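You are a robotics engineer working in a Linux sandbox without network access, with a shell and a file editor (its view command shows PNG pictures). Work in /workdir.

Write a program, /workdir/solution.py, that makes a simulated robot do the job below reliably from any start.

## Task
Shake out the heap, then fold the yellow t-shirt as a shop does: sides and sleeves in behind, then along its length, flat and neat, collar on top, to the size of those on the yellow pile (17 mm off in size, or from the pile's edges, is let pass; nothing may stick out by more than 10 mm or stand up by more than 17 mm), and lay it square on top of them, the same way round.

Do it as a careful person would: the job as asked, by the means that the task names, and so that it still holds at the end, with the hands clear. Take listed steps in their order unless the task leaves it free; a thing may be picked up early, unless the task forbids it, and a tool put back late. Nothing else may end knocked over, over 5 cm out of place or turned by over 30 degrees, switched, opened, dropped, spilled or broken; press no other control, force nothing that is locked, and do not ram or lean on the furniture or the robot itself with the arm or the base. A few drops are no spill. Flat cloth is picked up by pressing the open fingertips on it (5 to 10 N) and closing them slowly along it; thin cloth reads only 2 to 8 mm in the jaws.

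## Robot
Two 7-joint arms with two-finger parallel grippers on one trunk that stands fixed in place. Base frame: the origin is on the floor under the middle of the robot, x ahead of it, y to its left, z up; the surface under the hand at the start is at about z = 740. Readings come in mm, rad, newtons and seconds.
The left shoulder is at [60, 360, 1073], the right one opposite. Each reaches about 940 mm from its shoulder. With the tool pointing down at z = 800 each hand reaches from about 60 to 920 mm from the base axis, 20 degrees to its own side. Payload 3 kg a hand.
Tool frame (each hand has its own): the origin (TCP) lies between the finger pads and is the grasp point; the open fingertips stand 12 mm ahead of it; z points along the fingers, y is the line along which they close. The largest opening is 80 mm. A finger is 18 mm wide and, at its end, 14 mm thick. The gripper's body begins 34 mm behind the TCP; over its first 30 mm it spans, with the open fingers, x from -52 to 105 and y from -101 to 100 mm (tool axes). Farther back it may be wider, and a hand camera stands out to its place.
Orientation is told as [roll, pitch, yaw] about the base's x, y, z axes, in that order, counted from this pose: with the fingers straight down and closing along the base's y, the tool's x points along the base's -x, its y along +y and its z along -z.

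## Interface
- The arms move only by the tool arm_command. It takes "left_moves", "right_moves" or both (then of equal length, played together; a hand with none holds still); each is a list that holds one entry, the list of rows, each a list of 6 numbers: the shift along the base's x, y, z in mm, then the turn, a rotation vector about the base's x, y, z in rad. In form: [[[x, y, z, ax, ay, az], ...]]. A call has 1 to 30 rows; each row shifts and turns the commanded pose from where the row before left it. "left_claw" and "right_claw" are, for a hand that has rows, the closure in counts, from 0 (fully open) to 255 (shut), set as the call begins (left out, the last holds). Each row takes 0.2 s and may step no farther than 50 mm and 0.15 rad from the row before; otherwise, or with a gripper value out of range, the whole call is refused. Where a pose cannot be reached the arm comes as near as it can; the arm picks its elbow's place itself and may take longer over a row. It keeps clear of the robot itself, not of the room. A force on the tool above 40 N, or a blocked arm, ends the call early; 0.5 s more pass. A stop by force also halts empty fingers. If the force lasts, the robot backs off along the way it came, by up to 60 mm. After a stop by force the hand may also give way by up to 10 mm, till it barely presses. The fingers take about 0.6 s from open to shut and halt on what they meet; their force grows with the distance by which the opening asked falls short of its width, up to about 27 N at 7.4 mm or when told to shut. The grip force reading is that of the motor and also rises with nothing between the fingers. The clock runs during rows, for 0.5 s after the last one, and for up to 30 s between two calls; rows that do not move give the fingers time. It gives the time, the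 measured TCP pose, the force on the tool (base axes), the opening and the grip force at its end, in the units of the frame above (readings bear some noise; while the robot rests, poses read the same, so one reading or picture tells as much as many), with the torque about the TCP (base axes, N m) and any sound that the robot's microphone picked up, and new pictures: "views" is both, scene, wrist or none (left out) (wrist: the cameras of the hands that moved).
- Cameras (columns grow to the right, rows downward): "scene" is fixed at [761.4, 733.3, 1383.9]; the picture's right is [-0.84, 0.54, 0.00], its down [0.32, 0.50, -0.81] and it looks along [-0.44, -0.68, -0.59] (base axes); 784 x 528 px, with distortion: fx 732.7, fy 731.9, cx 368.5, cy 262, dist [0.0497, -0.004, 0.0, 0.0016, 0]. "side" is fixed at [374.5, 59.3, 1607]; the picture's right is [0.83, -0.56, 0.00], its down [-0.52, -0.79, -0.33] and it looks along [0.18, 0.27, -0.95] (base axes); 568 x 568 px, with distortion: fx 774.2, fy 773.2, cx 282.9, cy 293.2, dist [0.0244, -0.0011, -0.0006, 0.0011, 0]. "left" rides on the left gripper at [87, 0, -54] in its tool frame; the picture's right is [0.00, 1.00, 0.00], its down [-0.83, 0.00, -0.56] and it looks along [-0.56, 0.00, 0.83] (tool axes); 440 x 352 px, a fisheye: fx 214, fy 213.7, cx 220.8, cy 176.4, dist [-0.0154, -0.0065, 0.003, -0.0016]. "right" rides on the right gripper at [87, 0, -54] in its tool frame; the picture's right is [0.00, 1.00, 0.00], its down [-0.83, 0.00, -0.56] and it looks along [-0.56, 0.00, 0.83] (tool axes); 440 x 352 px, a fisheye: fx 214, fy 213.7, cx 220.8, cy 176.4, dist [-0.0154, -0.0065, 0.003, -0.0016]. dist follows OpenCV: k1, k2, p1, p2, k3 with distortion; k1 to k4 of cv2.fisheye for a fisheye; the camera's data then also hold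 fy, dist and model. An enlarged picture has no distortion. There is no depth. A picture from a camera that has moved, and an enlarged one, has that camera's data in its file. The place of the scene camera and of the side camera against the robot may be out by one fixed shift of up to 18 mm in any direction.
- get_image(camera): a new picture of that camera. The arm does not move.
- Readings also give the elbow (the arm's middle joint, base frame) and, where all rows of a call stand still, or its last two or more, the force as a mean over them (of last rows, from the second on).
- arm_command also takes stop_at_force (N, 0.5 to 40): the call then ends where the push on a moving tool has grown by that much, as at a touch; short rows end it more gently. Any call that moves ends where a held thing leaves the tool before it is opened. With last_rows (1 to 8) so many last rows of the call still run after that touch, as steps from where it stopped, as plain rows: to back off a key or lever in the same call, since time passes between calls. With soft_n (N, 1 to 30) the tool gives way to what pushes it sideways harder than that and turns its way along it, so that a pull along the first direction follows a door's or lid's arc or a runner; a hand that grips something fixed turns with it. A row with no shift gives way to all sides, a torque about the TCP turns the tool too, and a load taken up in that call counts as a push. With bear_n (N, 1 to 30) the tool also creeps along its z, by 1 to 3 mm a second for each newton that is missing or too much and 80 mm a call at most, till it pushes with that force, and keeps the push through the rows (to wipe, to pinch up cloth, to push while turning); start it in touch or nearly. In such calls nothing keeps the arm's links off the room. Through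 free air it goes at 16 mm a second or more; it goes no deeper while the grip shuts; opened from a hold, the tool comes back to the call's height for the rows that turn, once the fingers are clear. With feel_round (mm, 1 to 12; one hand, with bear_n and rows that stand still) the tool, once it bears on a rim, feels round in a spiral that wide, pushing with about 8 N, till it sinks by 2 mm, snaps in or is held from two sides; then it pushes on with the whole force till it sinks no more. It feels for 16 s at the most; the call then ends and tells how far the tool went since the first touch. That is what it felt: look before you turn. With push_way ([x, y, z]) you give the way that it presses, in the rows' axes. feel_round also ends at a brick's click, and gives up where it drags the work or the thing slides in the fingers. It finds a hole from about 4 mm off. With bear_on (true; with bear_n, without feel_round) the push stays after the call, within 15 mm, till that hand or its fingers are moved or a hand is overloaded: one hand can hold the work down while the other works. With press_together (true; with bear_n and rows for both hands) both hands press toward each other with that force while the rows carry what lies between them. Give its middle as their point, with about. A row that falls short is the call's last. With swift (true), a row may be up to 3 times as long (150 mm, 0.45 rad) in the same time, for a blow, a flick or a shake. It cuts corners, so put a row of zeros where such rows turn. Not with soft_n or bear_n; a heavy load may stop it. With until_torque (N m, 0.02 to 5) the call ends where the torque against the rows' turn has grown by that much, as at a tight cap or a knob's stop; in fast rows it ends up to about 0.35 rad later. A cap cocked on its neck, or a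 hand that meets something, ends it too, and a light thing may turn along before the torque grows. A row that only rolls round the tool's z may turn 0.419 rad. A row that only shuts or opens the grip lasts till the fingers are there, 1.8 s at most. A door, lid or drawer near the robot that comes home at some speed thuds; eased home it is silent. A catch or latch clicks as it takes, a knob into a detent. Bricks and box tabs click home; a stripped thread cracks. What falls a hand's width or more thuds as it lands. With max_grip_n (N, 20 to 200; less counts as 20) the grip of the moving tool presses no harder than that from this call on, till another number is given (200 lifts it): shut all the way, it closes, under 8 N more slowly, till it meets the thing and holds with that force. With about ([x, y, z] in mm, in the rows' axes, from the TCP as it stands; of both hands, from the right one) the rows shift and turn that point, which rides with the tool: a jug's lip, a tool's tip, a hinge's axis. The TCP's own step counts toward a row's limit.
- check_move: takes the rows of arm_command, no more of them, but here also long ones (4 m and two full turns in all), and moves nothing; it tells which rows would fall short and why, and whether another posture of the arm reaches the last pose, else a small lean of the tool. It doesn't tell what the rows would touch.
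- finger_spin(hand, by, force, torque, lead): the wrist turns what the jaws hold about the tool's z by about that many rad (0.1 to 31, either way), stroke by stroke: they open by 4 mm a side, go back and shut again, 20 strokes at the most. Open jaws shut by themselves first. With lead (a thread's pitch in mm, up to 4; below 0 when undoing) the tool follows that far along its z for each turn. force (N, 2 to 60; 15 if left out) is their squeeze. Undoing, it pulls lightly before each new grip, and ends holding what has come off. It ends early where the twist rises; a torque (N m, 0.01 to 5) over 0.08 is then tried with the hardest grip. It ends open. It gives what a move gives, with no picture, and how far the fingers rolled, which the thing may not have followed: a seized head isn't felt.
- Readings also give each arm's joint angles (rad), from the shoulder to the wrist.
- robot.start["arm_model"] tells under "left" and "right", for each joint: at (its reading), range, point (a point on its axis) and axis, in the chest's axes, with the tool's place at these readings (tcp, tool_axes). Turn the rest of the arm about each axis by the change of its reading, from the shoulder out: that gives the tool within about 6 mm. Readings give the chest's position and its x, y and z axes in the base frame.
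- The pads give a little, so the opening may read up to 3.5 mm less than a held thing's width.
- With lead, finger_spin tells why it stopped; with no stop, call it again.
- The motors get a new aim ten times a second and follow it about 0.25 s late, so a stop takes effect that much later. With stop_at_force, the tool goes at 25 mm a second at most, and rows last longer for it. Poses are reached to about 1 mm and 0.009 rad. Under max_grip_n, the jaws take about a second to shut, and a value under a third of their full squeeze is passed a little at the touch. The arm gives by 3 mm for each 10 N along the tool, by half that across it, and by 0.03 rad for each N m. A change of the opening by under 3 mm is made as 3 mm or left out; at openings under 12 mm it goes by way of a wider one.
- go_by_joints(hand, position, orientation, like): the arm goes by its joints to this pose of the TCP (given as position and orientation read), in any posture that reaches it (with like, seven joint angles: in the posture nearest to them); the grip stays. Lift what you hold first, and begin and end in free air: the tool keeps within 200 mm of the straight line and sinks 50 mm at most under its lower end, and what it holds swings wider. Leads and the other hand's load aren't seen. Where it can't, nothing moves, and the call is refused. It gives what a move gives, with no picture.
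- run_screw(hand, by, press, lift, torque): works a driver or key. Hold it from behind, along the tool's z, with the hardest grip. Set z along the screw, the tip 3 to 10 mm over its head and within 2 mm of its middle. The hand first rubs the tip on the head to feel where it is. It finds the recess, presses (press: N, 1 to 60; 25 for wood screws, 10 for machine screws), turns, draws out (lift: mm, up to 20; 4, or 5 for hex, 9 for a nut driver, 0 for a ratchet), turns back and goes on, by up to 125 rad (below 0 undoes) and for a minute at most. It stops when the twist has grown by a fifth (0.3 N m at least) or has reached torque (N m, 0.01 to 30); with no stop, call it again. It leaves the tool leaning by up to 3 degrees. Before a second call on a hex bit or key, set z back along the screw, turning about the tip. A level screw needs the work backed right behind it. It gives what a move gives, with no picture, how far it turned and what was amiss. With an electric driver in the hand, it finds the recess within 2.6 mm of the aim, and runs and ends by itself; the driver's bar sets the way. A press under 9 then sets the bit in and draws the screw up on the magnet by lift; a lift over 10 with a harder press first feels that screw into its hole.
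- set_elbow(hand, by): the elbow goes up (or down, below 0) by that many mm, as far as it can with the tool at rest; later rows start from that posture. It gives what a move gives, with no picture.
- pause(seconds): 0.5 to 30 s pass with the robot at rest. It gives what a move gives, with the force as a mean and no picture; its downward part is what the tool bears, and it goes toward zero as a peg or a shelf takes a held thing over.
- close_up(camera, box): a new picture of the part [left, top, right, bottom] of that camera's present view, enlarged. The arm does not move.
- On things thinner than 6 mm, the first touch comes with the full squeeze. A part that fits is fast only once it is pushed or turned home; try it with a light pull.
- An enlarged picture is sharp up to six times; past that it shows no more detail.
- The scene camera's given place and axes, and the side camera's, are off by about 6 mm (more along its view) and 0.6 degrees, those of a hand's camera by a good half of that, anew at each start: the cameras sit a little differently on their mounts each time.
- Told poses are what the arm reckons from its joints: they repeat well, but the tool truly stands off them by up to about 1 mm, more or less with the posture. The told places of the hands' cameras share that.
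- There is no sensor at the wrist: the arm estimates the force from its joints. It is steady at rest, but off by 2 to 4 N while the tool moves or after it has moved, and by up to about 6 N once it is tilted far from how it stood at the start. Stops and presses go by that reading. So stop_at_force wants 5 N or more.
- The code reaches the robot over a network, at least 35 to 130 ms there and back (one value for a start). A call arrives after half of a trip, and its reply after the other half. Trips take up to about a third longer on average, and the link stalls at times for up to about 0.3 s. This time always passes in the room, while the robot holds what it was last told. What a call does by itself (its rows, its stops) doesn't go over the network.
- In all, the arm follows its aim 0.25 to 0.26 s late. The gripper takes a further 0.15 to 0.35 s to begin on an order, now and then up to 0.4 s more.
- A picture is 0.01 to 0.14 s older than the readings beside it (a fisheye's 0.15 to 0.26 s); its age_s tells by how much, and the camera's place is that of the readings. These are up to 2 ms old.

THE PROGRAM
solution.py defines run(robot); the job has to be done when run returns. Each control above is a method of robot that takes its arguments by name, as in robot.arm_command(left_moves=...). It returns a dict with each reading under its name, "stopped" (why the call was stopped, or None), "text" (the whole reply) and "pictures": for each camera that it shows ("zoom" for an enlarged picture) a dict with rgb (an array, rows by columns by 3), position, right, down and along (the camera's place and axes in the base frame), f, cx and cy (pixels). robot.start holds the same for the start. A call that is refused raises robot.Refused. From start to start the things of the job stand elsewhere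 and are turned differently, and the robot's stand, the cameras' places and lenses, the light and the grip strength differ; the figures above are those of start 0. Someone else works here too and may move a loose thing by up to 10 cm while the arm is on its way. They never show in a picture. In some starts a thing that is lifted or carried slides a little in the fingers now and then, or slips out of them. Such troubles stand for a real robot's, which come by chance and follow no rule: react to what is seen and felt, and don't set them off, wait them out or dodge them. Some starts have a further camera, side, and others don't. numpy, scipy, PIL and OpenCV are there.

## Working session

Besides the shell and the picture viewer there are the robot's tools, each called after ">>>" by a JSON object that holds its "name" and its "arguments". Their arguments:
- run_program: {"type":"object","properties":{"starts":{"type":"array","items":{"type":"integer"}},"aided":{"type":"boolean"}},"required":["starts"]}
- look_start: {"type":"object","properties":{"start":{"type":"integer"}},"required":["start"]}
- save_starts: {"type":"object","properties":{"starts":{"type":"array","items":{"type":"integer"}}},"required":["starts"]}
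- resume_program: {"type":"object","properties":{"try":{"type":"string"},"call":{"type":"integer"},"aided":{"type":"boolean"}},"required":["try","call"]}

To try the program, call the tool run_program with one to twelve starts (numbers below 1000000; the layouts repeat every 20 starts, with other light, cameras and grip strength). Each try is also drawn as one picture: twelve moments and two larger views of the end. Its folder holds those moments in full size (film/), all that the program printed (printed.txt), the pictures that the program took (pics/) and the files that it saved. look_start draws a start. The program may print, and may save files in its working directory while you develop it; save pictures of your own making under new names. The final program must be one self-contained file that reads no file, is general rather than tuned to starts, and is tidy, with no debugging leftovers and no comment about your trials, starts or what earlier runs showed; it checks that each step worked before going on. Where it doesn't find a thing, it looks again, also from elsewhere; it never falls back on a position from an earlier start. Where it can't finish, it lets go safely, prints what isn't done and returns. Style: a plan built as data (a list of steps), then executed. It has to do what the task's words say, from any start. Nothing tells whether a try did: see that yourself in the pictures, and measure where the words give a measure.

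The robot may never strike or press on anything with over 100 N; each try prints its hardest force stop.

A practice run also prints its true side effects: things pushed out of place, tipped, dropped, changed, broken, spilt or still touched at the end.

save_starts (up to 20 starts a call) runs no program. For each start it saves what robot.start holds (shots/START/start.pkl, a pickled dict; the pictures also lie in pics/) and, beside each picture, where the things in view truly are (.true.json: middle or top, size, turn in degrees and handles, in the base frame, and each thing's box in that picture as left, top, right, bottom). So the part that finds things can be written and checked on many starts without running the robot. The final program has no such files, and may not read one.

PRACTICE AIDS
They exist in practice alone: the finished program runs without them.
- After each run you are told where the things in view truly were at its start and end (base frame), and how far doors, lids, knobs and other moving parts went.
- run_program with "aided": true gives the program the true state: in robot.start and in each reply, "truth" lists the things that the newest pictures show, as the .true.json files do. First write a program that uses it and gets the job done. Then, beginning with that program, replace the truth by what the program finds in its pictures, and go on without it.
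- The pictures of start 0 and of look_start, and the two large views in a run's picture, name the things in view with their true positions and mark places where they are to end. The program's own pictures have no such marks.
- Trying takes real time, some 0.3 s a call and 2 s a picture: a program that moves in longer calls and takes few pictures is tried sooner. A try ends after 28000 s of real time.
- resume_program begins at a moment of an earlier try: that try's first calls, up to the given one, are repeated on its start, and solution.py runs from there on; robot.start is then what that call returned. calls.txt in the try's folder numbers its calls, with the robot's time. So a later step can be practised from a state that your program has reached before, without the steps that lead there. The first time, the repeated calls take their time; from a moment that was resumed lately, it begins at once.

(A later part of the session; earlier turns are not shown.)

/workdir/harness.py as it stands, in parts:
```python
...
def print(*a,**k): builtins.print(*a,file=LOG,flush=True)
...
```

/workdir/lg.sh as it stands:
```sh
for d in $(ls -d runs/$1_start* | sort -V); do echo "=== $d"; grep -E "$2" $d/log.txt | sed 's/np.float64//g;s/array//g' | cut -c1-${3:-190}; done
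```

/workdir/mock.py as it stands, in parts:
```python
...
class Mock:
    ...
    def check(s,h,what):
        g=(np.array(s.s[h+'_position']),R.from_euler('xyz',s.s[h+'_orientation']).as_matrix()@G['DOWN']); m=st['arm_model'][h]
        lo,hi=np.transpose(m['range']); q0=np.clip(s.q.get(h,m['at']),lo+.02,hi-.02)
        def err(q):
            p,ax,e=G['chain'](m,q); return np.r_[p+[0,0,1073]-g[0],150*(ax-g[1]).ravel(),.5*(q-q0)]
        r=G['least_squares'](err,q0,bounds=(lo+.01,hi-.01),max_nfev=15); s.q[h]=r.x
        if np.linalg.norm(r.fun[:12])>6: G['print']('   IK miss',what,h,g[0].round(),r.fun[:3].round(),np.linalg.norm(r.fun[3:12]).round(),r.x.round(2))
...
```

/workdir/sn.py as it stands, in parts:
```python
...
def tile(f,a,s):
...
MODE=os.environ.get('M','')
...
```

```bash
cd /workdir; M=shirt python3 sn.py 018 0 2.0 side 0,5,1,8,6,11 0 520 0 520; M=shirt O=tmp/m2.png python3 sn.py 018 0 2.0 side 3,12,10 0 520 0 520; sh lg.sh 018 'layout|fold |prof|packet |final|TRUE END|Could|Not done' 260
```

```text
(1560, 1040, 3)
(780, 1040, 3)
=== runs/018_start0
layout 0 {}
fold 1 h 141 32 half 94
prof [ 81  81  89 106 120 137 194 209 204 174 135] [143 151 156 160 164 167 169 209 206 194 172] moved [  9.3  -8.9   3.4 421.1]
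fold 1 s 200 275 half 104
prof [ 97 104 104  98  95  96  95  97 102 104 102] [142 150 155 160 164 168 169 209 209 195 170] moved [ -2.7  -0.4   2.  429.6]
fold -1 h 139 35 half 84
prof [101 106 104  96  95  97  95  97 101 104 102] [ 87  91  98 103 107 108 115 178 172 169 147] moved [  5.3  -4.8  -2.  425.1]
fold -1 s 168 275 half 96
prof [101 106 104  96  95  97  96  97 101 104 101] [ 88  94 101 106 111 114 113 107 103 112 114] moved [ -1.3   0.3  -2.6 430.3]
SNAP 11 packet call 117 wall 1228 {'lies_open': 0.3, 'top_z': 798.0}
packet [223.3 231.7] [([108.8, 108.3, 109.5, 111.6, 108.6, 104.3, 100.1,  91.6]), ([110.8, 109.4, 105.4, 104.1, 102.4, 106.5, 111.7,  94.3])]
final [-124.2 -136.2] [121.1 100.2]
TRUE END corners [[-103.0, -118.0], [89.0, -124.0], [113.0, 46.0], [-101.0, 71.0]] neck [-6.5 78.8] top 824.0 mid z 796.0
=== runs/018_start1
layout 1 {'creep': True, 'hhalf': 88, 'shalf': 94, 'len': 222}
fold 1 h 137 33 half 88
prof [ 88  85 101 117 127 138 170 195 189 156 110] [140 149 153 155 156 157 158 195 196 191 158] moved [ -5.5  -3.3   2.6 426.7]
fold 1 s 185 275 half 94
prof [89 84 71 77 80 83 84 85 86 84 81] [141 149 153 156 157 158 159 195 196 192 159] moved [  0.6  -0.    0.3 430. ]
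fold -1 h 139 38 half 98
prof [83 82 69 77 81 84 86 86 86 83 79] [ 99 100 111 121 130 139 179 188 192 183 141] moved [ 10.   -6.   -7.6 423.7]
fold -1 s 180 300 half 101
prof [83 83 70 77 82 84 86 86 86 83 78] [100  90  79  82  86  87  88  89  94  94  94] moved [ -1.2   0.    2.1 430. ]
SNAP 11 packet call 117 wall 1338 {'lies_open': 0.27, 'top_z': 806.0}
packet [201.1 224.5] [([101.5, 100.8, 100.9,  97.9,  96.4,  92.9,  87.5,  85.1]), ([95.3, 93.6, 96.5, 97.7, 96.7, 95.5, 92. , 95.1])]
final [-114.6 -127.8] [116.8 103.5]
TRUE END corners [[83.0, -116.0], [90.0, 94.0], [-110.0, 96.0], [-104.0, -100.0]] neck [  0.8 100.2] top 817.0 mid z 795.0
=== runs/018_start2
layout 2 {'along': True, 'd': 14, 'hv': 30, 'hhalf': 88, 'shalf': 94}
Could not shake the shirt out and lay it face down: the shirt did not come to lie flat.
Not done: shake the shirt out and lay it face down; fold in the first side and sleeve; fold in the second side and sleeve; fold the shirt along its length; lay it on the pile, collar on top; check that it lies square
=== runs/018_start3
layout 3 {'w': 50, 'd': 12, 'creep': True, 'hhalf': 88, 'shalf': 94, 'peak': 1.0, 'len': 222}
fold 1 h 146 35 half 88
prof [ 81  81  82 100 117 131 187 213 193 146 101] [146 152 154 158 159 161 163 191 203 192 148] moved [ -4.4  -3.8   4.4 426.1]
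fold 1 s 198 275 half 94
prof [82 82 82 90 92 92 90 86 84 80 78] [146 152 155 157 159 161 163 191 203 191 143] moved [ -0.6   0.1  -0.5 430.1]
fold -1 h 140 41 half 90
prof [84 83 82 88 90 91 89 87 84 81 78] [ 78  82  85  98 112 127 154 191 197 170 134] moved [  7.5  -2.5  -3.3 427.4]
fold -1 s 183 300 half 101
prof [84 83 82 89 90 92 89 87 85 81 78] [80 83 86 89 92 92 92 90 87 88 86] moved [  0.1  -0.2  -0.2 429.8]
SNAP 11 packet call 117 wall 1297 {'lies_open': 0.27, 'top_z': 781.0}
packet [208.1 230.5] [([ 85.3,  83. ,  81.3,  80.6,  86.7,  95. , 101.4, 106.3]), ([100.5,  99. ,  94.3,  90.7,  89.9,  87.9,  87.6,  69.9])]
final [-104.3 -142.7] [86.3 97.1]
TRUE END corners [[-96.0, -124.0], [81.0, -129.0], [69.0, 60.0], [-96.0, 69.0]] neck [-8.9 58.5] top 824.0 mid z 796.0
=== runs/018_start4
layout 4 {}
Could not shake the shirt out and lay it face down: the shirt did not come to lie flat.
Not done: shake the shirt out and lay it face down; fold in the first side and sleeve; fold in the second side and sleeve; fold the shirt along its length; lay it on the pile, collar on top; check that it lies square
=== runs/018_start5
layout 5 {}
fold 1 h 151 36 half 94
prof [ 88  87  90  95 111 128 155 182 203 159 117] [138 141 144 146 149 151 151 167 181 183 115] moved [  3.4  -6.7   2.7 423.3]
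fold 1 s 186 300 half 104
prof [ 90  91  93  98 103 104 104 105 106 107 107] [137 141 144 146 149 151 152 169 181 182 120] moved [ -1.2  -1.9   4.3 428. ]
fold -1 h 130 37 half 87
prof [ 88  89  92  99 103 104 105 106 106 107 107] [ 72  78  86  90  95  99 115 145 167 149 101] moved [  1.   -0.7  -1.5 429.3]
fold -1 s 148 300 half 94
prof [ 87  89  92  99 104 105 106 106 106 106 105] [73 79 86 90 93 94 91 90 87 85 82] moved [ -1.3   0.2  -6.3 430.1]
SNAP 13 packet call 142 wall 1729 {'lies_open': 0.27, 'top_z': 786.0}
packet [200.1 205.1] [([102.4, 100. ,  95.4,  95. ,  93.6,  92.5,  91.1,  90.9]), ([95.5, 94.7, 96.1, 95.2, 95.8, 95.2, 94.6, 87.7])]
final [-100.  -123.9] [101.   91.4]
TRUE END corners [[-99.0, -107.0], [91.0, -116.0], [93.0, 81.0], [-91.0, 86.0]] neck [-3. 88.] top 819.0 mid z 797.0
=== runs/018_start6
layout 6 {'creep': True, 'hhalf': 88, 'shalf': 94, 'len': 222}
fold 1 h 149 35 half 88
prof [ 84  85  87  99 110 128 185 190 182 166 116] [146 152 157 159 161 162 163 185 205 184 147] moved [ -9.4  -5.1   4.7 424.7]
fold 1 s 181 275 half 94
prof [82 83 83 82 81 83 83 84 87 90 90] [146 152 157 159 161 161 162 185 204 184 146] moved [  0.1  -0.   -0.5 430. ]
fold -1 h 139 37 half 94
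prof [84 84 83 81 80 83 84 84 88 90 90] [ 77  81  89  95 109 124 149 191 197 170 129] moved [  4.6  -2.8  -3.5 427.1]
fold -1 s 188 297 half 99
prof [85 84 83 82 81 84 85 84 87 90 89] [78 82 89 92 92 95 95 96 96 94 90] moved [ -0.8   0.1   0.5 430.1]
SNAP 13 packet call 142 wall 1611 {'lies_open': 0.26, 'top_z': 789.0}
packet [188.1 212.6] [([90.9, 90.8, 87.2, 90.3, 91.5, 92. , 92.1, 84.6]), ([94.6, 94.5, 91.3, 90.9, 89.7, 87.7, 85.7, 92.7])]
final [ -93.4 -124.2] [116.4  94.7]
TRUE END corners [[91.0, -113.0], [91.0, 88.0], [-89.0, 80.0], [-82.0, -109.0]] neck [ 1.1 92.4] top 819.0 mid z 797.0
=== runs/018_start8
layout 8 {'creep': True, 'hhalf': 88, 'shalf': 94, 'len': 222}
fold 1 h 148 36 half 88
prof [ 86  86  87 100 118 133 179 188 188 172 125] [154 153 156 157 159 161 161 178 208 195 161] moved [ -7.2  -5.2   5.9 424.6]
fold 1 s 180 297 half 94
prof [87 88 87 87 88 84 82 81 81 84 79] [153 153 155 157 159 161 161 178 209 195 160] moved [ -1.1  -0.9   0.3 429.1]
fold -1 h 143 38 half 89
prof [89 89 86 86 87 83 82 82 81 85 81] [ 83  85  91  97 101 117 135 199 193 179 133] moved [  8.4  -3.   -4.6 426.8]
fold -1 s 187 279 half 103
prof [89 89 86 86 87 84 82 81 81 84 81] [ 85  87  94  99 103 107 108 107 105 109 110] moved [  0.5  -0.1   2.3 429.9]
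SNAP 11 packet call 117 wall 1286 {'lies_open': 0.27, 'top_z': 786.0}
packet [200.8 221.4] [([ 89.5,  90.8,  93.1,  94.3,  95.9, 100.7,  94.7,  83. ]), ([99.8, 98.4, 95.7, 92.6, 91.5, 92. , 90.4, 83.1])]
final [-102.5 -128.9] [101.8  96.7]
TRUE END corners [[95.0, -110.0], [91.0, 69.0], [-93.0, 77.0], [-83.0, -116.0]] neck [-27.3  79.9] top 828.0 mid z 798.0
=== runs/018_start9
layout 9 {'along': True, 'd': 14, 'hv': 30, 'hhalf': 88, 'shalf': 94}
Could not shake the shirt out and lay it face down: the shirt did not come to lie flat.
Not done: shake the shirt out and lay it face down; fold in the first side and sleeve; fold in the second side and sleeve; fold the shirt along its length; lay it on the pile, collar on top; check that it lies square
=== runs/018_start10
layout 10 {'w': 50, 'd': 12, 'creep': True, 'hhalf': 88, 'shalf': 94, 'peak': 1.0, 'len': 222}
fold 1 h 133 31 half 88
prof [ 70  74  85 105 123 137 190 200 182 165 140] [156 157 156 160 164 167 169 211 244 202 153] moved [ -4.2  -4.7   5.  425.2]
fold 1 s 188 275 half 94
prof [83 85 87 86 85 85 82 82 83 82 80] [156 157 157 160 163 167 169 212 245 202 150] moved [  0.2   0.4   0.5 430.4]
fold -1 h 145 36 half 90
prof [85 85 85 85 85 86 84 83 84 82 79] [ 83  89  94 101 106 122 184 225 213 169 126] moved [  6.2  -3.6  -5.8 426.2]
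fold -1 s 214 284 half 103
prof [85 86 84 85 85 86 84 83 84 82 79] [ 82  89  94 101 107 110 110 110 107 101  96] moved [  0.2  -1.    0.3 429. ]
SNAP 14 packet call 156 wall 1835 {'lies_open': 0.27, 'top_z': 792.0}
packet [199.3 233.3] [([94.6, 92.8, 92.6, 93.1, 92.4, 90.7, 89.1, 85.9]), ([104.1, 104.4,  99.3,  94.7,  89.5,  85.7,  79.1,  73.5])]
final [-105.6 -132.7] [104.6  92.8]
TRUE END corners [[92.0, -123.0], [78.0, 66.0], [-91.0, 71.0], [-97.0, -121.0]] neck [-22.5  66.9] top 819.0 mid z 797.0
=== runs/018_start11
layout 11 {'along': True, 'd': 14, 'hv': 30, 'hhalf': 88, 'shalf': 94}
fold 1 h 139 30 half 88
prof [ 68  74  98 114 125 136 197 195 189 148 105] [149 147 148 152 155 158 159 184 192 186 144] moved [ -3.1  -5.5   6.5 424.4]
fold 1 s 181 283 half 94
prof [113 100  90  74  69  69  69  65  58  56  60] [149 148 149 152 155 157 159 183 192 186 147] moved [  0.2   0.3  -0.6 430.3]
fold -1 h 135 33 half 90
prof [112 100  91  74  70  69  69  65  59  56  59] [ 73  78  93 102 113 124 151 170 184 166 130] moved [ 20.   -9.6 -20.1 418.5]
fold -1 s 167 300 half 104
prof [112 100  91  74  70  70  70  65  59  55  58] [102 134 129 116  99  83  77  75  75  69  64] moved [ -0.2   0.4   0.3 430.4]
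SNAP 11 packet call 117 wall 1532 {'lies_open': 0.26, 'top_z': 803.0}
packet [226.4 213.1] [([ 82.6,  84.5,  80.7,  83.1,  93.4, 100.5, 116.3, 114. ]), ([ 78.1,  88.4, 102.4, 100.7, 104.7, 101.6,  93.1,  63.5])]
final [-109.  -128.1] [113.2  97.7]
TRUE END corners [[-80.0, -122.0], [68.0, -119.0], [39.0, 112.0], [-120.0, 60.0]] neck [-10.1  89.9] top 825.0 mid z 797.0
=== runs/018_start12
layout 12 {'w': 50, 'd': 12, 'creep': True, 'hhalf': 88, 'shalf': 94, 'peak': 1.0, 'len': 222}
fold 1 h 135 32 half 88
prof [ 88  90 111 129 137 144 189 215 205 157 114] [155 155 156 157 160 161 162 182 190 191 159] moved [ -5.8  -6.1   5.1 423.8]
fold 1 s 203 277 half 94
prof [88 87 86 89 89 87 83 80 79 78 76] [156 155 157 157 160 161 162 182 190 191 154] moved [  0.4   0.2  -0.3 430.2]
fold -1 h 144 38 half 88
prof [91 88 86 89 88 85 81 80 79 79 77] [ 95  97  98 101 102 104 118 150 173 171 138] moved [ 12.2  -1.3  -5.  428.4]
fold -1 s 151 300 half 104
prof [90 88 86 89 88 85 81 79 79 78 77] [ 93  96  99 102 103 104 102  99 112 113 119] moved [  0.6  -0.1  -0.6 429.9]
SNAP 11 packet call 117 wall 1320 {'lies_open': 0.28, 'top_z': 784.0}
packet [192.4 235.3] [([92.3, 91.9, 91.7, 91.2, 90.7, 90.3, 91.6, 89. ]), ([93.1, 92.5, 92.4, 99.8, 93.6, 99.6, 88.8, 88.4])]
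final [-112.2 -139.2] [95.1 93.7]
TRUE END corners [[-96.0, -126.0], [71.0, -127.0], [58.0, 65.0], [-105.0, 58.0]] neck [-36.8  62.4] top 828.0 mid z 797.0/workdir/sn.py:27: SyntaxWarning: invalid escape sequence '\d'
  rows=[[tile(f,a,s) for f in sorted(glob.glob(r+'/snap_*.pkl')) if re.search('_\d+('+pat+')\.pkl',f)] for r in runs]; rows=[r for r in rows if r]
/workdir/sn.py:27: SyntaxWarning: invalid escape sequence '\.'
  rows=[[tile(f,a,s) for f in sorted(glob.glob(r+'/snap_*.pkl')) if re.search('_\d+('+pat+')\.pkl',f)] for r in runs]; rows=[r for r in rows if r]
/workdir/sn.py:27: SyntaxWarning: invalid escape sequence '\d'
  rows=[[tile(f,a,s) for f in sorted(glob.glob(r+'/snap_*.pkl')) if re.search('_\d+('+pat+')\.pkl',f)] for r in runs]; rows=[r for r in rows if r]
/workdir/sn.py:27: SyntaxWarning: invalid escape sequence '\.'
  rows=[[tile(f,a,s) for f in sorted(glob.glob(r+'/snap_*.pkl')) if re.search('_\d+('+pat+')\.pkl',f)] for r in runs]; rows=[r for r in rows if r]
```

View /workdir/tmp/m.png

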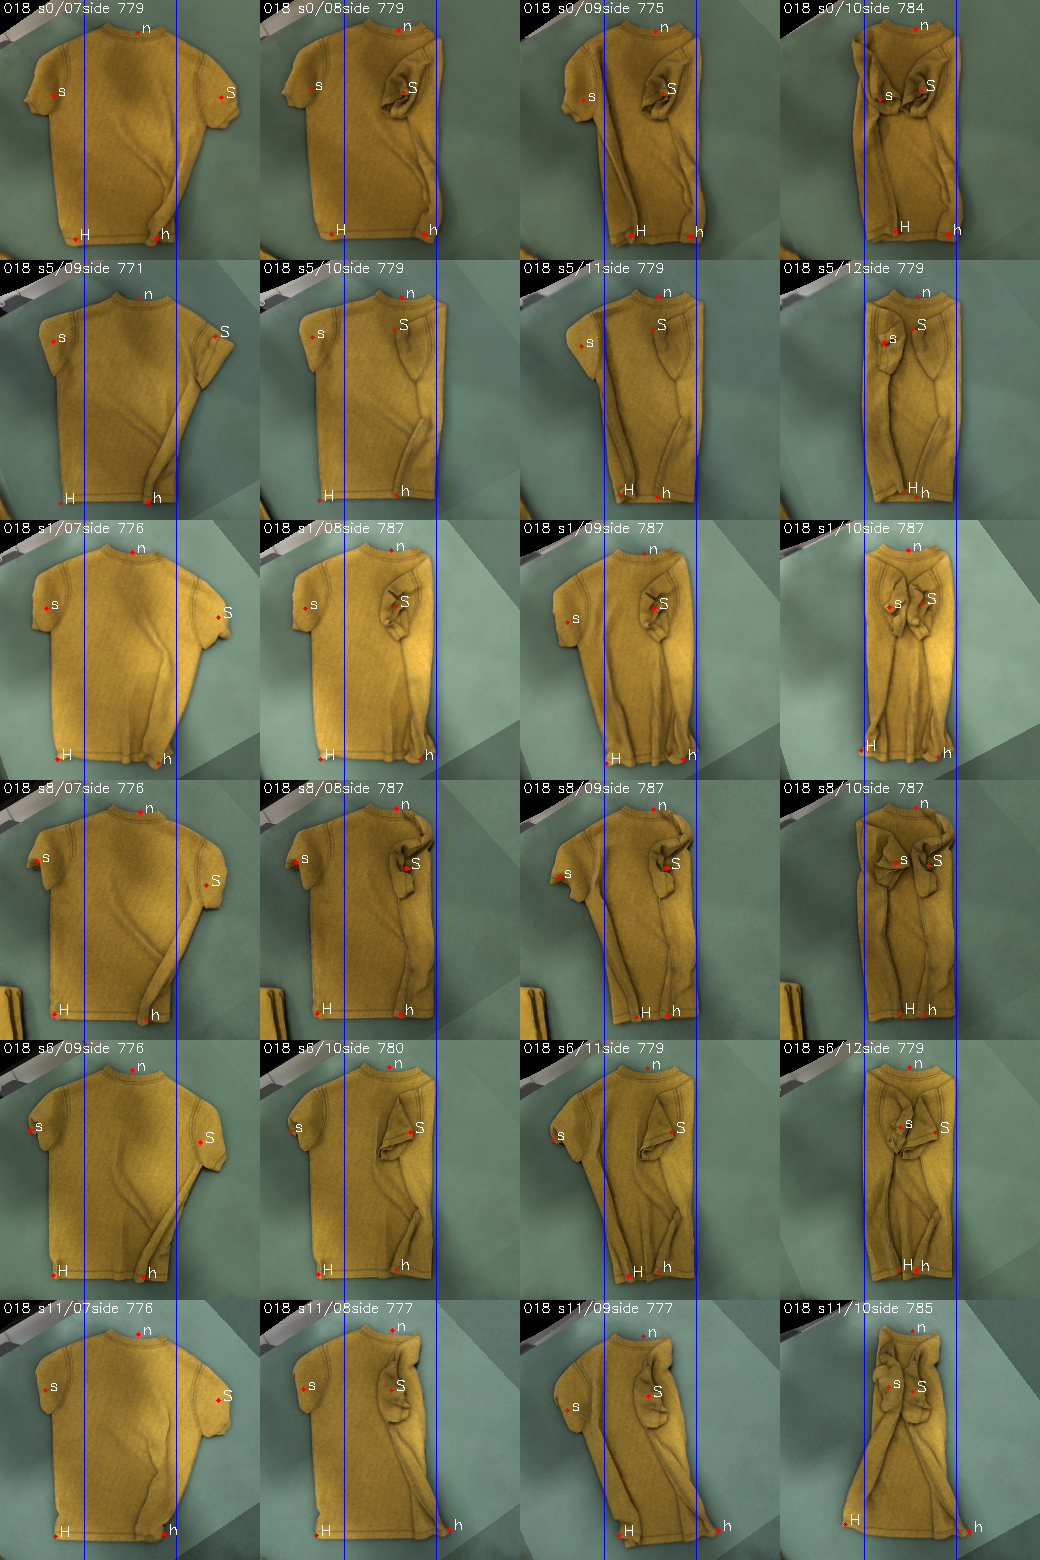

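View /workdir/tmp/m2.png

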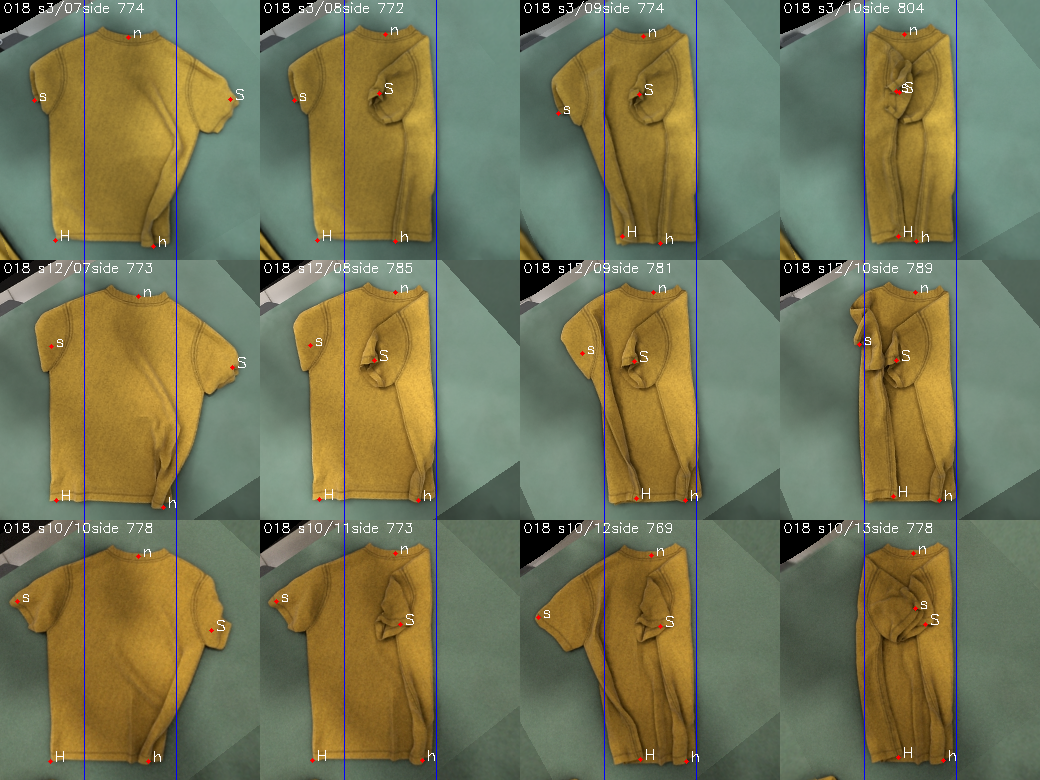

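```bash
cd /workdir; sed -i "s/re.search('_\\\\d+('+pat+')\\\\.pkl',f)/re.search(r'_\\\\d+('+pat+r')\\\\.pkl',f)/" sn.py; M=shirt python3 sn.py 018 6 1.0 'packet|end' all 0 300 0 300 2>&1 | tail -1; ls runs/018_start0 runs/018_start0/film; cat runs/018_start0/printed.txt | tail -20
```

```text
(900, 1800, 3)
runs/018_start0:
calls.txt
film
film.png
log.txt
pics
printed.txt
snap_01pile.pkl
snap_02u.pkl
snap_03u.pkl
snap_04u.pkl
snap_05u.pkl
snap_06u.pkl
snap_07side.pkl
snap_08side.pkl
snap_09side.pkl
snap_10side.pkl
snap_11packet.pkl
snap_12pile.pkl
snap_13end.pkl
solution.py

runs/018_start0/film:
00_0s.png
01_20s.png
02_41s.png
03_55s.png
04_80s.png
05_99s.png
06_120s.png
07_144s.png
08_171s.png
09_191s.png
10_225s.png
11_255s.png
```

View /workdir/tmp/m.png

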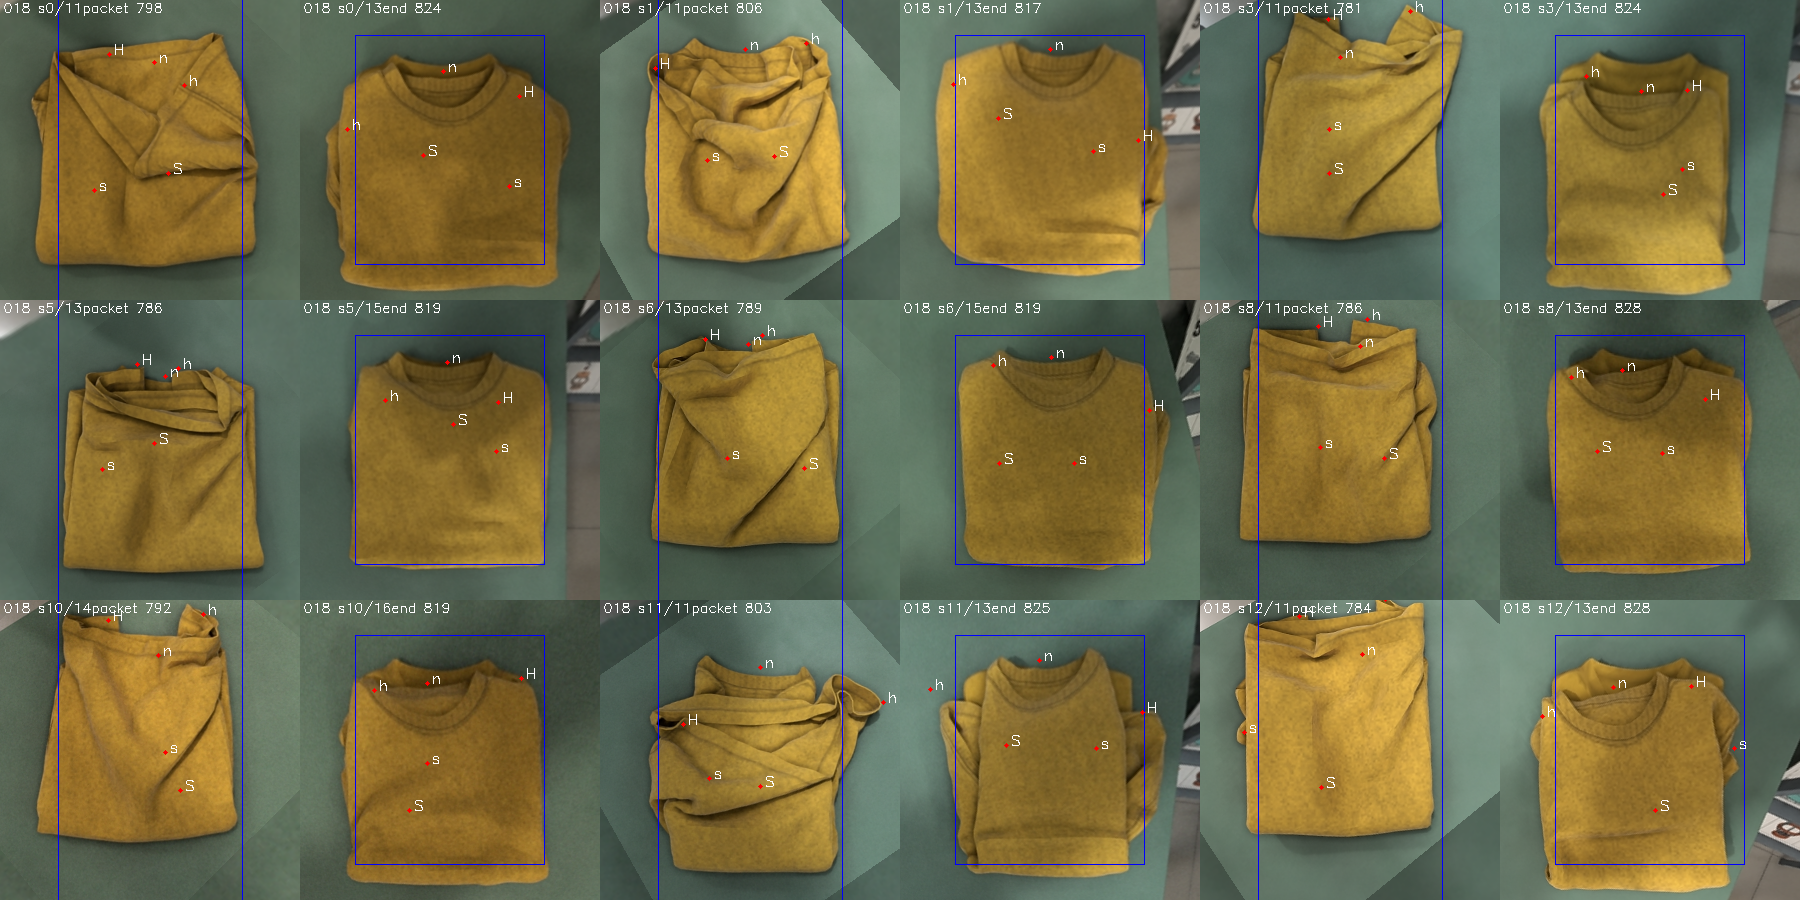

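```bash
cd /workdir; ls runs/018_start0/pics | head -80 | tr '\n' ' '; echo; sed -n '/SNAP 6 u/,/SNAP 11/p' runs/018_start0/log.txt | cut -c1-170
```

```text
000_left.json 000_left.png 000_right.json 000_right.png 000_scene.json 000_scene.png 000_side.json 000_side.png 005_left.json 005_left.png 008_left.json 008_left.png 009_zoom.json 009_zoom.png 013_left.json 013_left.png 014_zoom.json 014_zoom.png 027_left.json 027_left.png 028_zoom.json 028_zoom.png 045_left.json 045_left.png 046_zoom.json 046_zoom.png 064_left.json 064_left.png 065_zoom.json 065_zoom.png 081_left.json 081_left.png 082_zoom.json 082_zoom.png 083_zoom.json 083_zoom.png 088_left.json 088_left.png 094_left.json 094_left.png 095_zoom.json 095_zoom.png 099_left.json 099_left.png 105_left.json 105_left.png 106_zoom.json 106_zoom.png 111_left.json 111_left.png 117_left.json 117_left.png 118_zoom.json 118_zoom.png 122_left.json 122_left.png 129_left.json 129_left.png 130_zoom.json 130_zoom.png 143_left.json 143_left.png 144_zoom.json 144_zoom.png 147_left.json 147_left.png 148_zoom.json 148_zoom.png 164_left.json 164_left.png 165_zoom.json 165_zoom.png 
SNAP 6 u call 64 wall 828 {'lies_open': 0.93, 'top_z': 766.0}
flat? [701.5 279.9] 149 0.84 0.99
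hem? [701.1 281. ] 148 276 [0.3 0.2 0.3 0.1] 0.146
FACE False 0.016 truth False
fold 1 h 141 32 half 94
 [67 4s] t=134.5  |l [746 418 755] F[0 2 2] o39.7
 [68 8s] t=135.7  |l [746 417 755] F[0 1 4] o3.7
 [70 21s] t=138.0  |l [702 335 763] F[ 1 -1  0] o3.7
 [71 10s] t=139.6  |l [694 320 817] F[1 0 0] o29.8
 [72 6s] t=141.8  |l [695 320 881] F[1 1 1] o80.0 |r [ 330 -170 1000] F[ 1 -1  1] o80.0
SNAP 7 side call 75 wall 887 {'lies_open': 0.82, 'top_z': 779.0}
prof [ 81  81  89 106 120 137 194 209 204 174 135] [143 151 156 160 164 167 169 209 206 194 172] moved [  9.3  -8.9   3.4 421.1]
fold 1 s 200 275 half 104
 [77 5s] t=148.3  |l [576 594 757] F[0 0 5] o40.0
 [78 9s] t=149.6  |l [576 593 757] F[1 0 5] o2.5
 [80 23s] t=152.8  |l [469 434 766] F[ 2 -1  2] o2.5
 [81 15s] t=155.1  |l [459 420 821] F[ 0  0 -1] o30.4
 [82 1s] t=156.6  |l [459 420 880] F[ 0 -1 -1] o80.0 |r [ 330 -170 1000] F[1 0 0] o80.0
SNAP 8 side call 85 wall 948 {'lies_open': 0.72, 'top_z': 779.0}
prof [ 97 104 104  98  95  96  95  97 102 104 102] [142 150 155 160 164 168 169 209 209 195 170] moved [ -2.7  -0.4   2.  429.6]
fold -1 h 139 35 half 84
 [87 7s] t=163.8  |l [612 178 755] F[1 0 3] o40.0
 [88 10s] t=165.2  |l [612 179 755] F[1 0 4] o2.2
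 [90 24s] t=167.7  |l [672 271 763] F[1 2 2] o2.2
 [91 14s] t=169.4  |l [681 284 818] F[1 1 1] o30.4
 [92 3s] t=170.9  |l [681 285 880] F[ 1  1 -1] o80.0 |r [ 330 -170 1000] F[0 0 1] o80.0
SNAP 9 side call 95 wall 1014 {'lies_open': 0.61, 'top_z': 775.0}
prof [101 106 104  96  95  97  95  97 101 104 102] [ 87  91  98 103 107 108 115 178 172 169 147] moved [  5.3  -4.8  -2.  425.1]
fold -1 s 168 275 half 96
 [97 7s] t=177.6  |l [398 272 757] F[0 0 8] o40.0
 [98 12s] t=178.9  |l [399 272 757] F[1 1 6] o2.8
 [100 17s] t=180.9  |l [457 404 775] F[2 2 0] o2.5
 [101 60s] t=186.9  |l [464 420 829] F[0 2 0] o30.4
 [102 7s] t=188.3  |l [464 419 880] F[ 0  2 -1] o80.0 |r [ 330 -170 1000] F[ 0 -1  0] o80.0
SNAP 10 side call 105 wall 1127 {'lies_open': 0.56, 'top_z': 784.0}
prof [101 106 104  96  95  97  96  97 101 104 101] [ 88  94 101 106 111 114 113 107 103 112 114] moved [ -1.3   0.3  -2.6 430.3]
 [108 7s] t=199.5  |l [742 342 758] F[1 1 1] o44.0 |r [682 230 762] F[-1  0  5] o44.0
 [109 14s] t=201.1  |l [742 342 758] F[0 2 0] o3.4 |r [682 229 760] F[-1  0  4] o1.9
 [110 37s] t=205.2  |l [392 534 779] F[1 1 2] o3.4 |r [328 417 780] F[0 2 0] o1.9
 [111 12s] t=206.6  |l [392 534 779] F[2 2 0] o36.3 |r [329 417 779] F[ 1  2 -1] o35.6
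 [112 10s] t=208.1  |l [445 569 890] F[1 2 0] o36.3 |r [329 353 889] F[0 1 1] o35.6
 [113 2s] t=209.7  |l [445 569 890] F[1 1 1] o79.7 |r [329 353 890] F[0 0 1] o79.7
 [115 6s] t=217.0 joints left [ 523.  449. 1080.] elbow [ 135.  371. 1391.] dq 0.48 
SNAP 11 packet call 117 wall 1228 {'lies_open': 0.3, 'top_z': 798.0}
```

View /workdir/runs/018_start5/film.png

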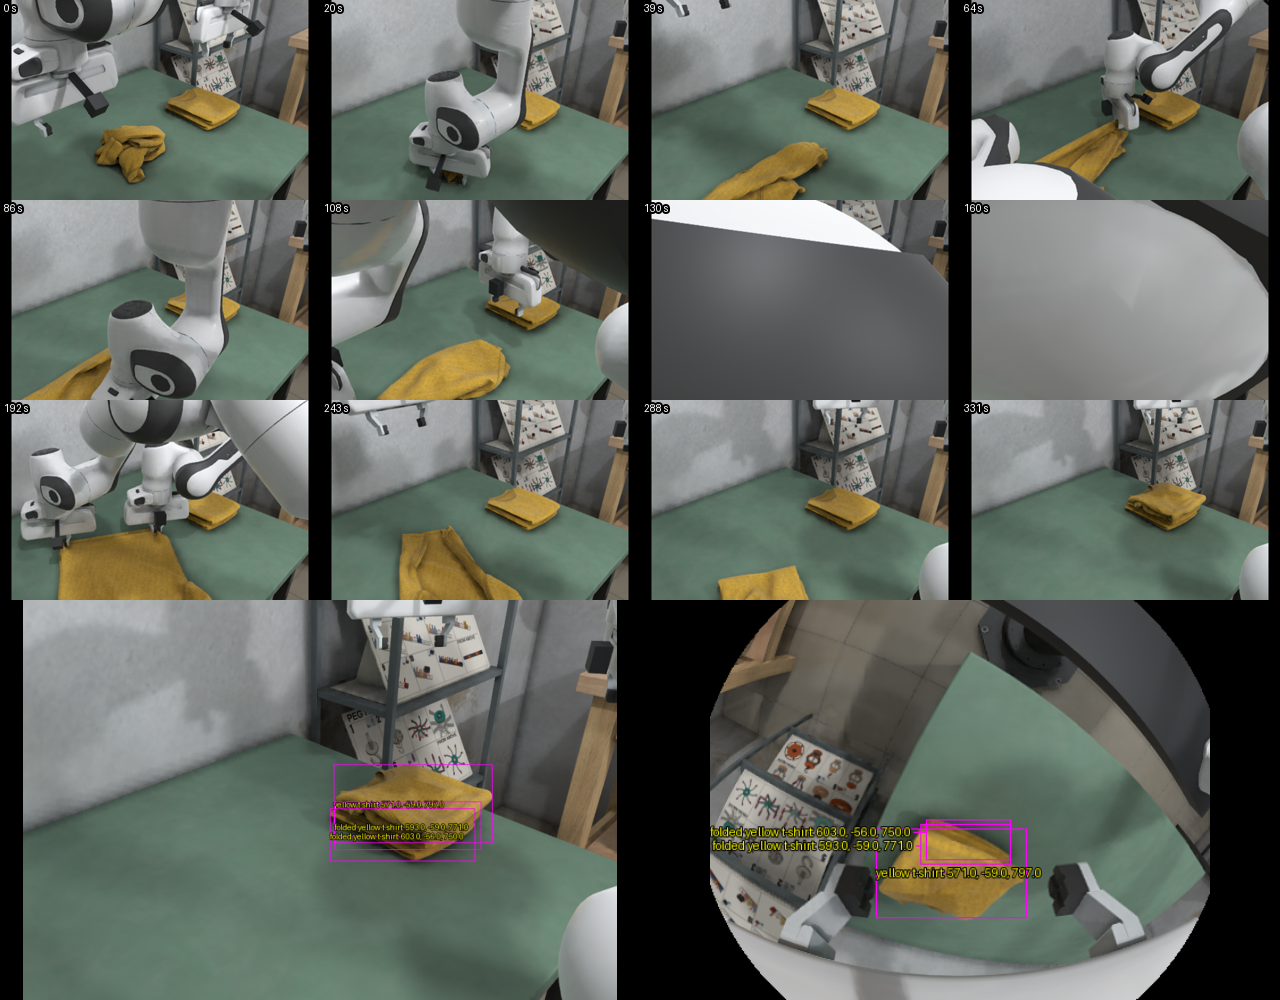

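```bash
cd /workdir; cat > wp.py <<'E'
import sys,glob,json,cv2,numpy as np
rows=[]
for s in sys.argv[2].split(','):
    r=glob.glob(f'runs/{sys.argv[1]}_*start{s}')[0]; row=[]
    for j in sorted(glob.glob(r+'/pics/*_left.json')):
        c=json.load(open(j))
        if c['position'][2]<900:
            im=cv2.imread(j[:-5]+'.png')[130:300,135:305]; im=cv2.resize(im,None,fx=1.7,fy=1.7,interpolation=cv2.INTER_CUBIC); cv2.putText(im,s+' '+j[-13:-10],(3,14),0,.5,(255,255,255),1); row.append(im)
    rows.append(row)
n=max(map(len,rows)); im=np.vstack([np.hstack(r+[r[0]*0]*(n-len(r))) for r in rows]); cv2.imwrite('tmp/m.png',im); print(im.shape)
E
python3 wp.py 018 0,5,1,8,3,12; python3 - <<'E'
import re,glob
for s in (0,5,1,8,6,11,3,12,10):
    L=open(f'/workdir/runs/018_start{s}/log.txt').read().split('\n')
    print(s,[ (re.search(r'\|l.*',L[i+2]).group(0)) for i,l in enumerate(L) if l.startswith('fold ')])
E
```

```text
(1734, 1156, 3)
0 ['|l [746 417 755] F[0 1 4] o3.7', '|l [576 593 757] F[1 0 5] o2.5', '|l [612 179 755] F[1 0 4] o2.2', '|l [399 272 757] F[1 1 6] o2.8']
5 ['|l [742 418 755] F[ 1 -1  3] o3.0', '|l [535 574 757] F[-2 -1  6] o4.0', '|l [614 169 755] F[-1 -2  4] o3.4', '|l [377 281 758] F[-2  0 10] o4.2']
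1 ['|l [740 402 756] F[2 2 3] o3.8', '|l [550 553 757] F[2 0 4] o3.1', '|l [626 190 756] F[-1 -1  2] o2.3', '|l [384 269 757] F[ 1 -2  7] o4.0']
8 ['|l [739 398 755] F[1 2 2] o3.1', '|l [538 556 758] F[2 2 7] o3.7', '|l [608 176 755] F[ 1 -1  1] o3.1', '|l [386 263 756] F[ 0 -2  8] o2.4']
6 ['|l [735 397 756] F[1 2 4] o3.1', '|l [551 540 757] F[0 2 5] o4.0', '|l [606 176 755] F[-2 -2  3] o3.1', '|l [362 267 757] F[-4 -4 13] o3.2']
11 ['|l [748 413 756] F[0 0 4] o3.6', '|l [562 575 756] F[0 0 6] o5.3', '|l [607 175 756] F[0 0 6] o3.6', '|l [381 268 756] F[ 1 -1  5] o4.6']
3 ['|l [726 387 755] F[0 1 2] o3.0', '|l [546 548 755] F[-1  0  3] o3.9', '|l [606 180 755] F[ 0 -2  2] o3.9', '|l [364 269 755] F[-1 -1  5] o4.1']
12 ['|l [722 377 755] F[0 0 3] o3.6', '|l [555 558 755] F[0 0 5] o5.0', '|l [601 179 755] F[ 0 -2  3] o2.5', '|l [377 311 757] F[ 2 -2 14] o3.6']
10 ['|l [721 392 755] F[1 3 3] o3.8', '|l [549 567 756] F[1 2 6] o4.0', '|l [596 197 755] F[0 0 2] o2.5', '|l [355 272 755] F[-1  0  4] o3.0']
```

View /workdir/tmp/m.png

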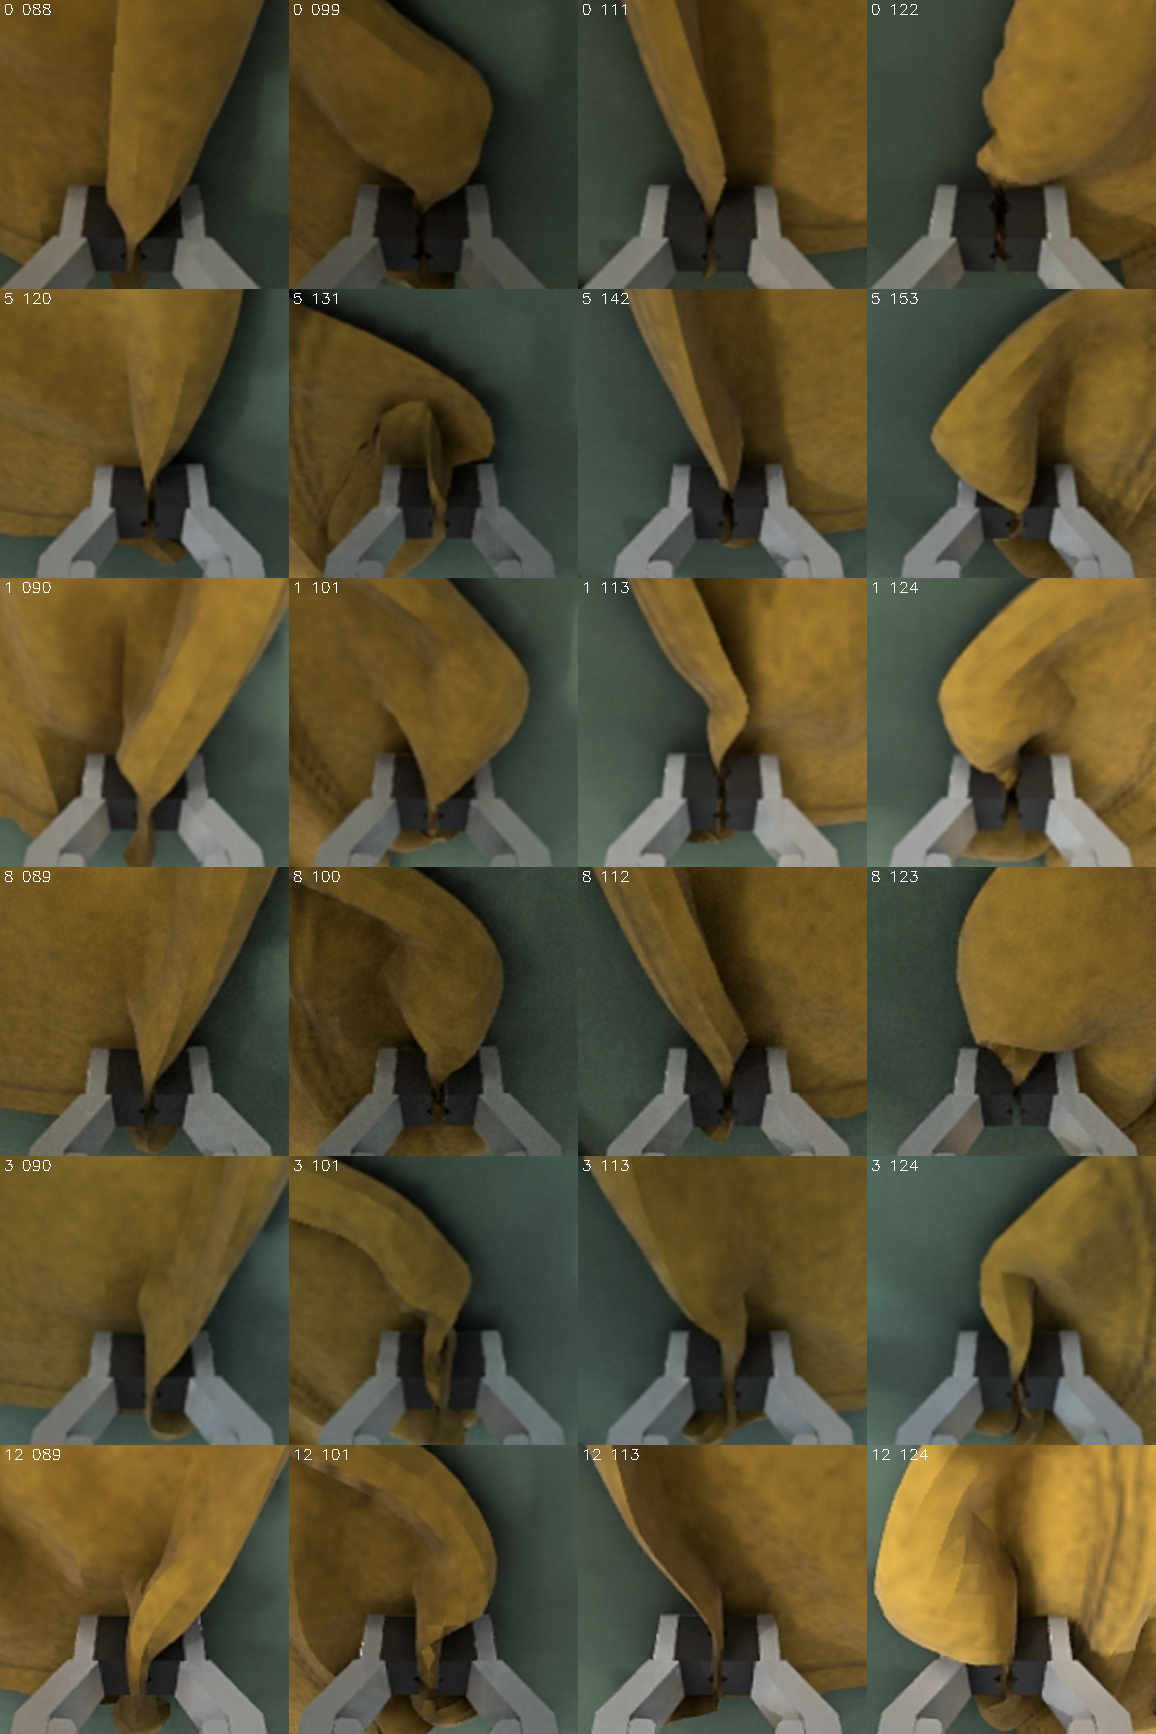

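```bash
cd /workdir; cat > last2.py <<'E'
import sys,glob,re
exec(open('sn.py').read().split("MODE=os")[0]); MODE=''
rows=[]
for s in sys.argv[2].split(','):
    r=glob.glob(f'runs/{sys.argv[1]}_*start{s}')[0]; fs=sorted(glob.glob(r+'/snap_*u.pkl'))[-2:]
    rows+= [tile(f,[220,800,120,720],1.3) for f in fs]
rows=[rows[i:i+4] for i in range(0,len(rows),4)]
im=np.vstack([np.hstack(r+[r[0]*0]*(4-len(r))) for r in rows]); cv2.imwrite('tmp/m.png',im); print(im.shape)
E
python3 last2.py 018 0,5,1,8,3,12; nproc; which gcc g++ cc; python3 -c "import numba" ; python3 -c "import mujoco"
```

```text
(1341, 1848, 3)
2which: no gcc in (/usr/local/sbin:/usr/local/bin:/usr/sbin:/usr/bin:/sbin:/bin)
which: no g++ in (/usr/local/sbin:/usr/local/bin:/usr/sbin:/usr/bin:/sbin:/bin)
which: no cc in (/usr/local/sbin:/usr/local/bin:/usr/sbin:/usr/bin:/sbin:/bin)
Traceback (most recent call last):
  File "<string>", line 1, in <module>
    import numba
ModuleNotFoundError: No module named 'numba'
```

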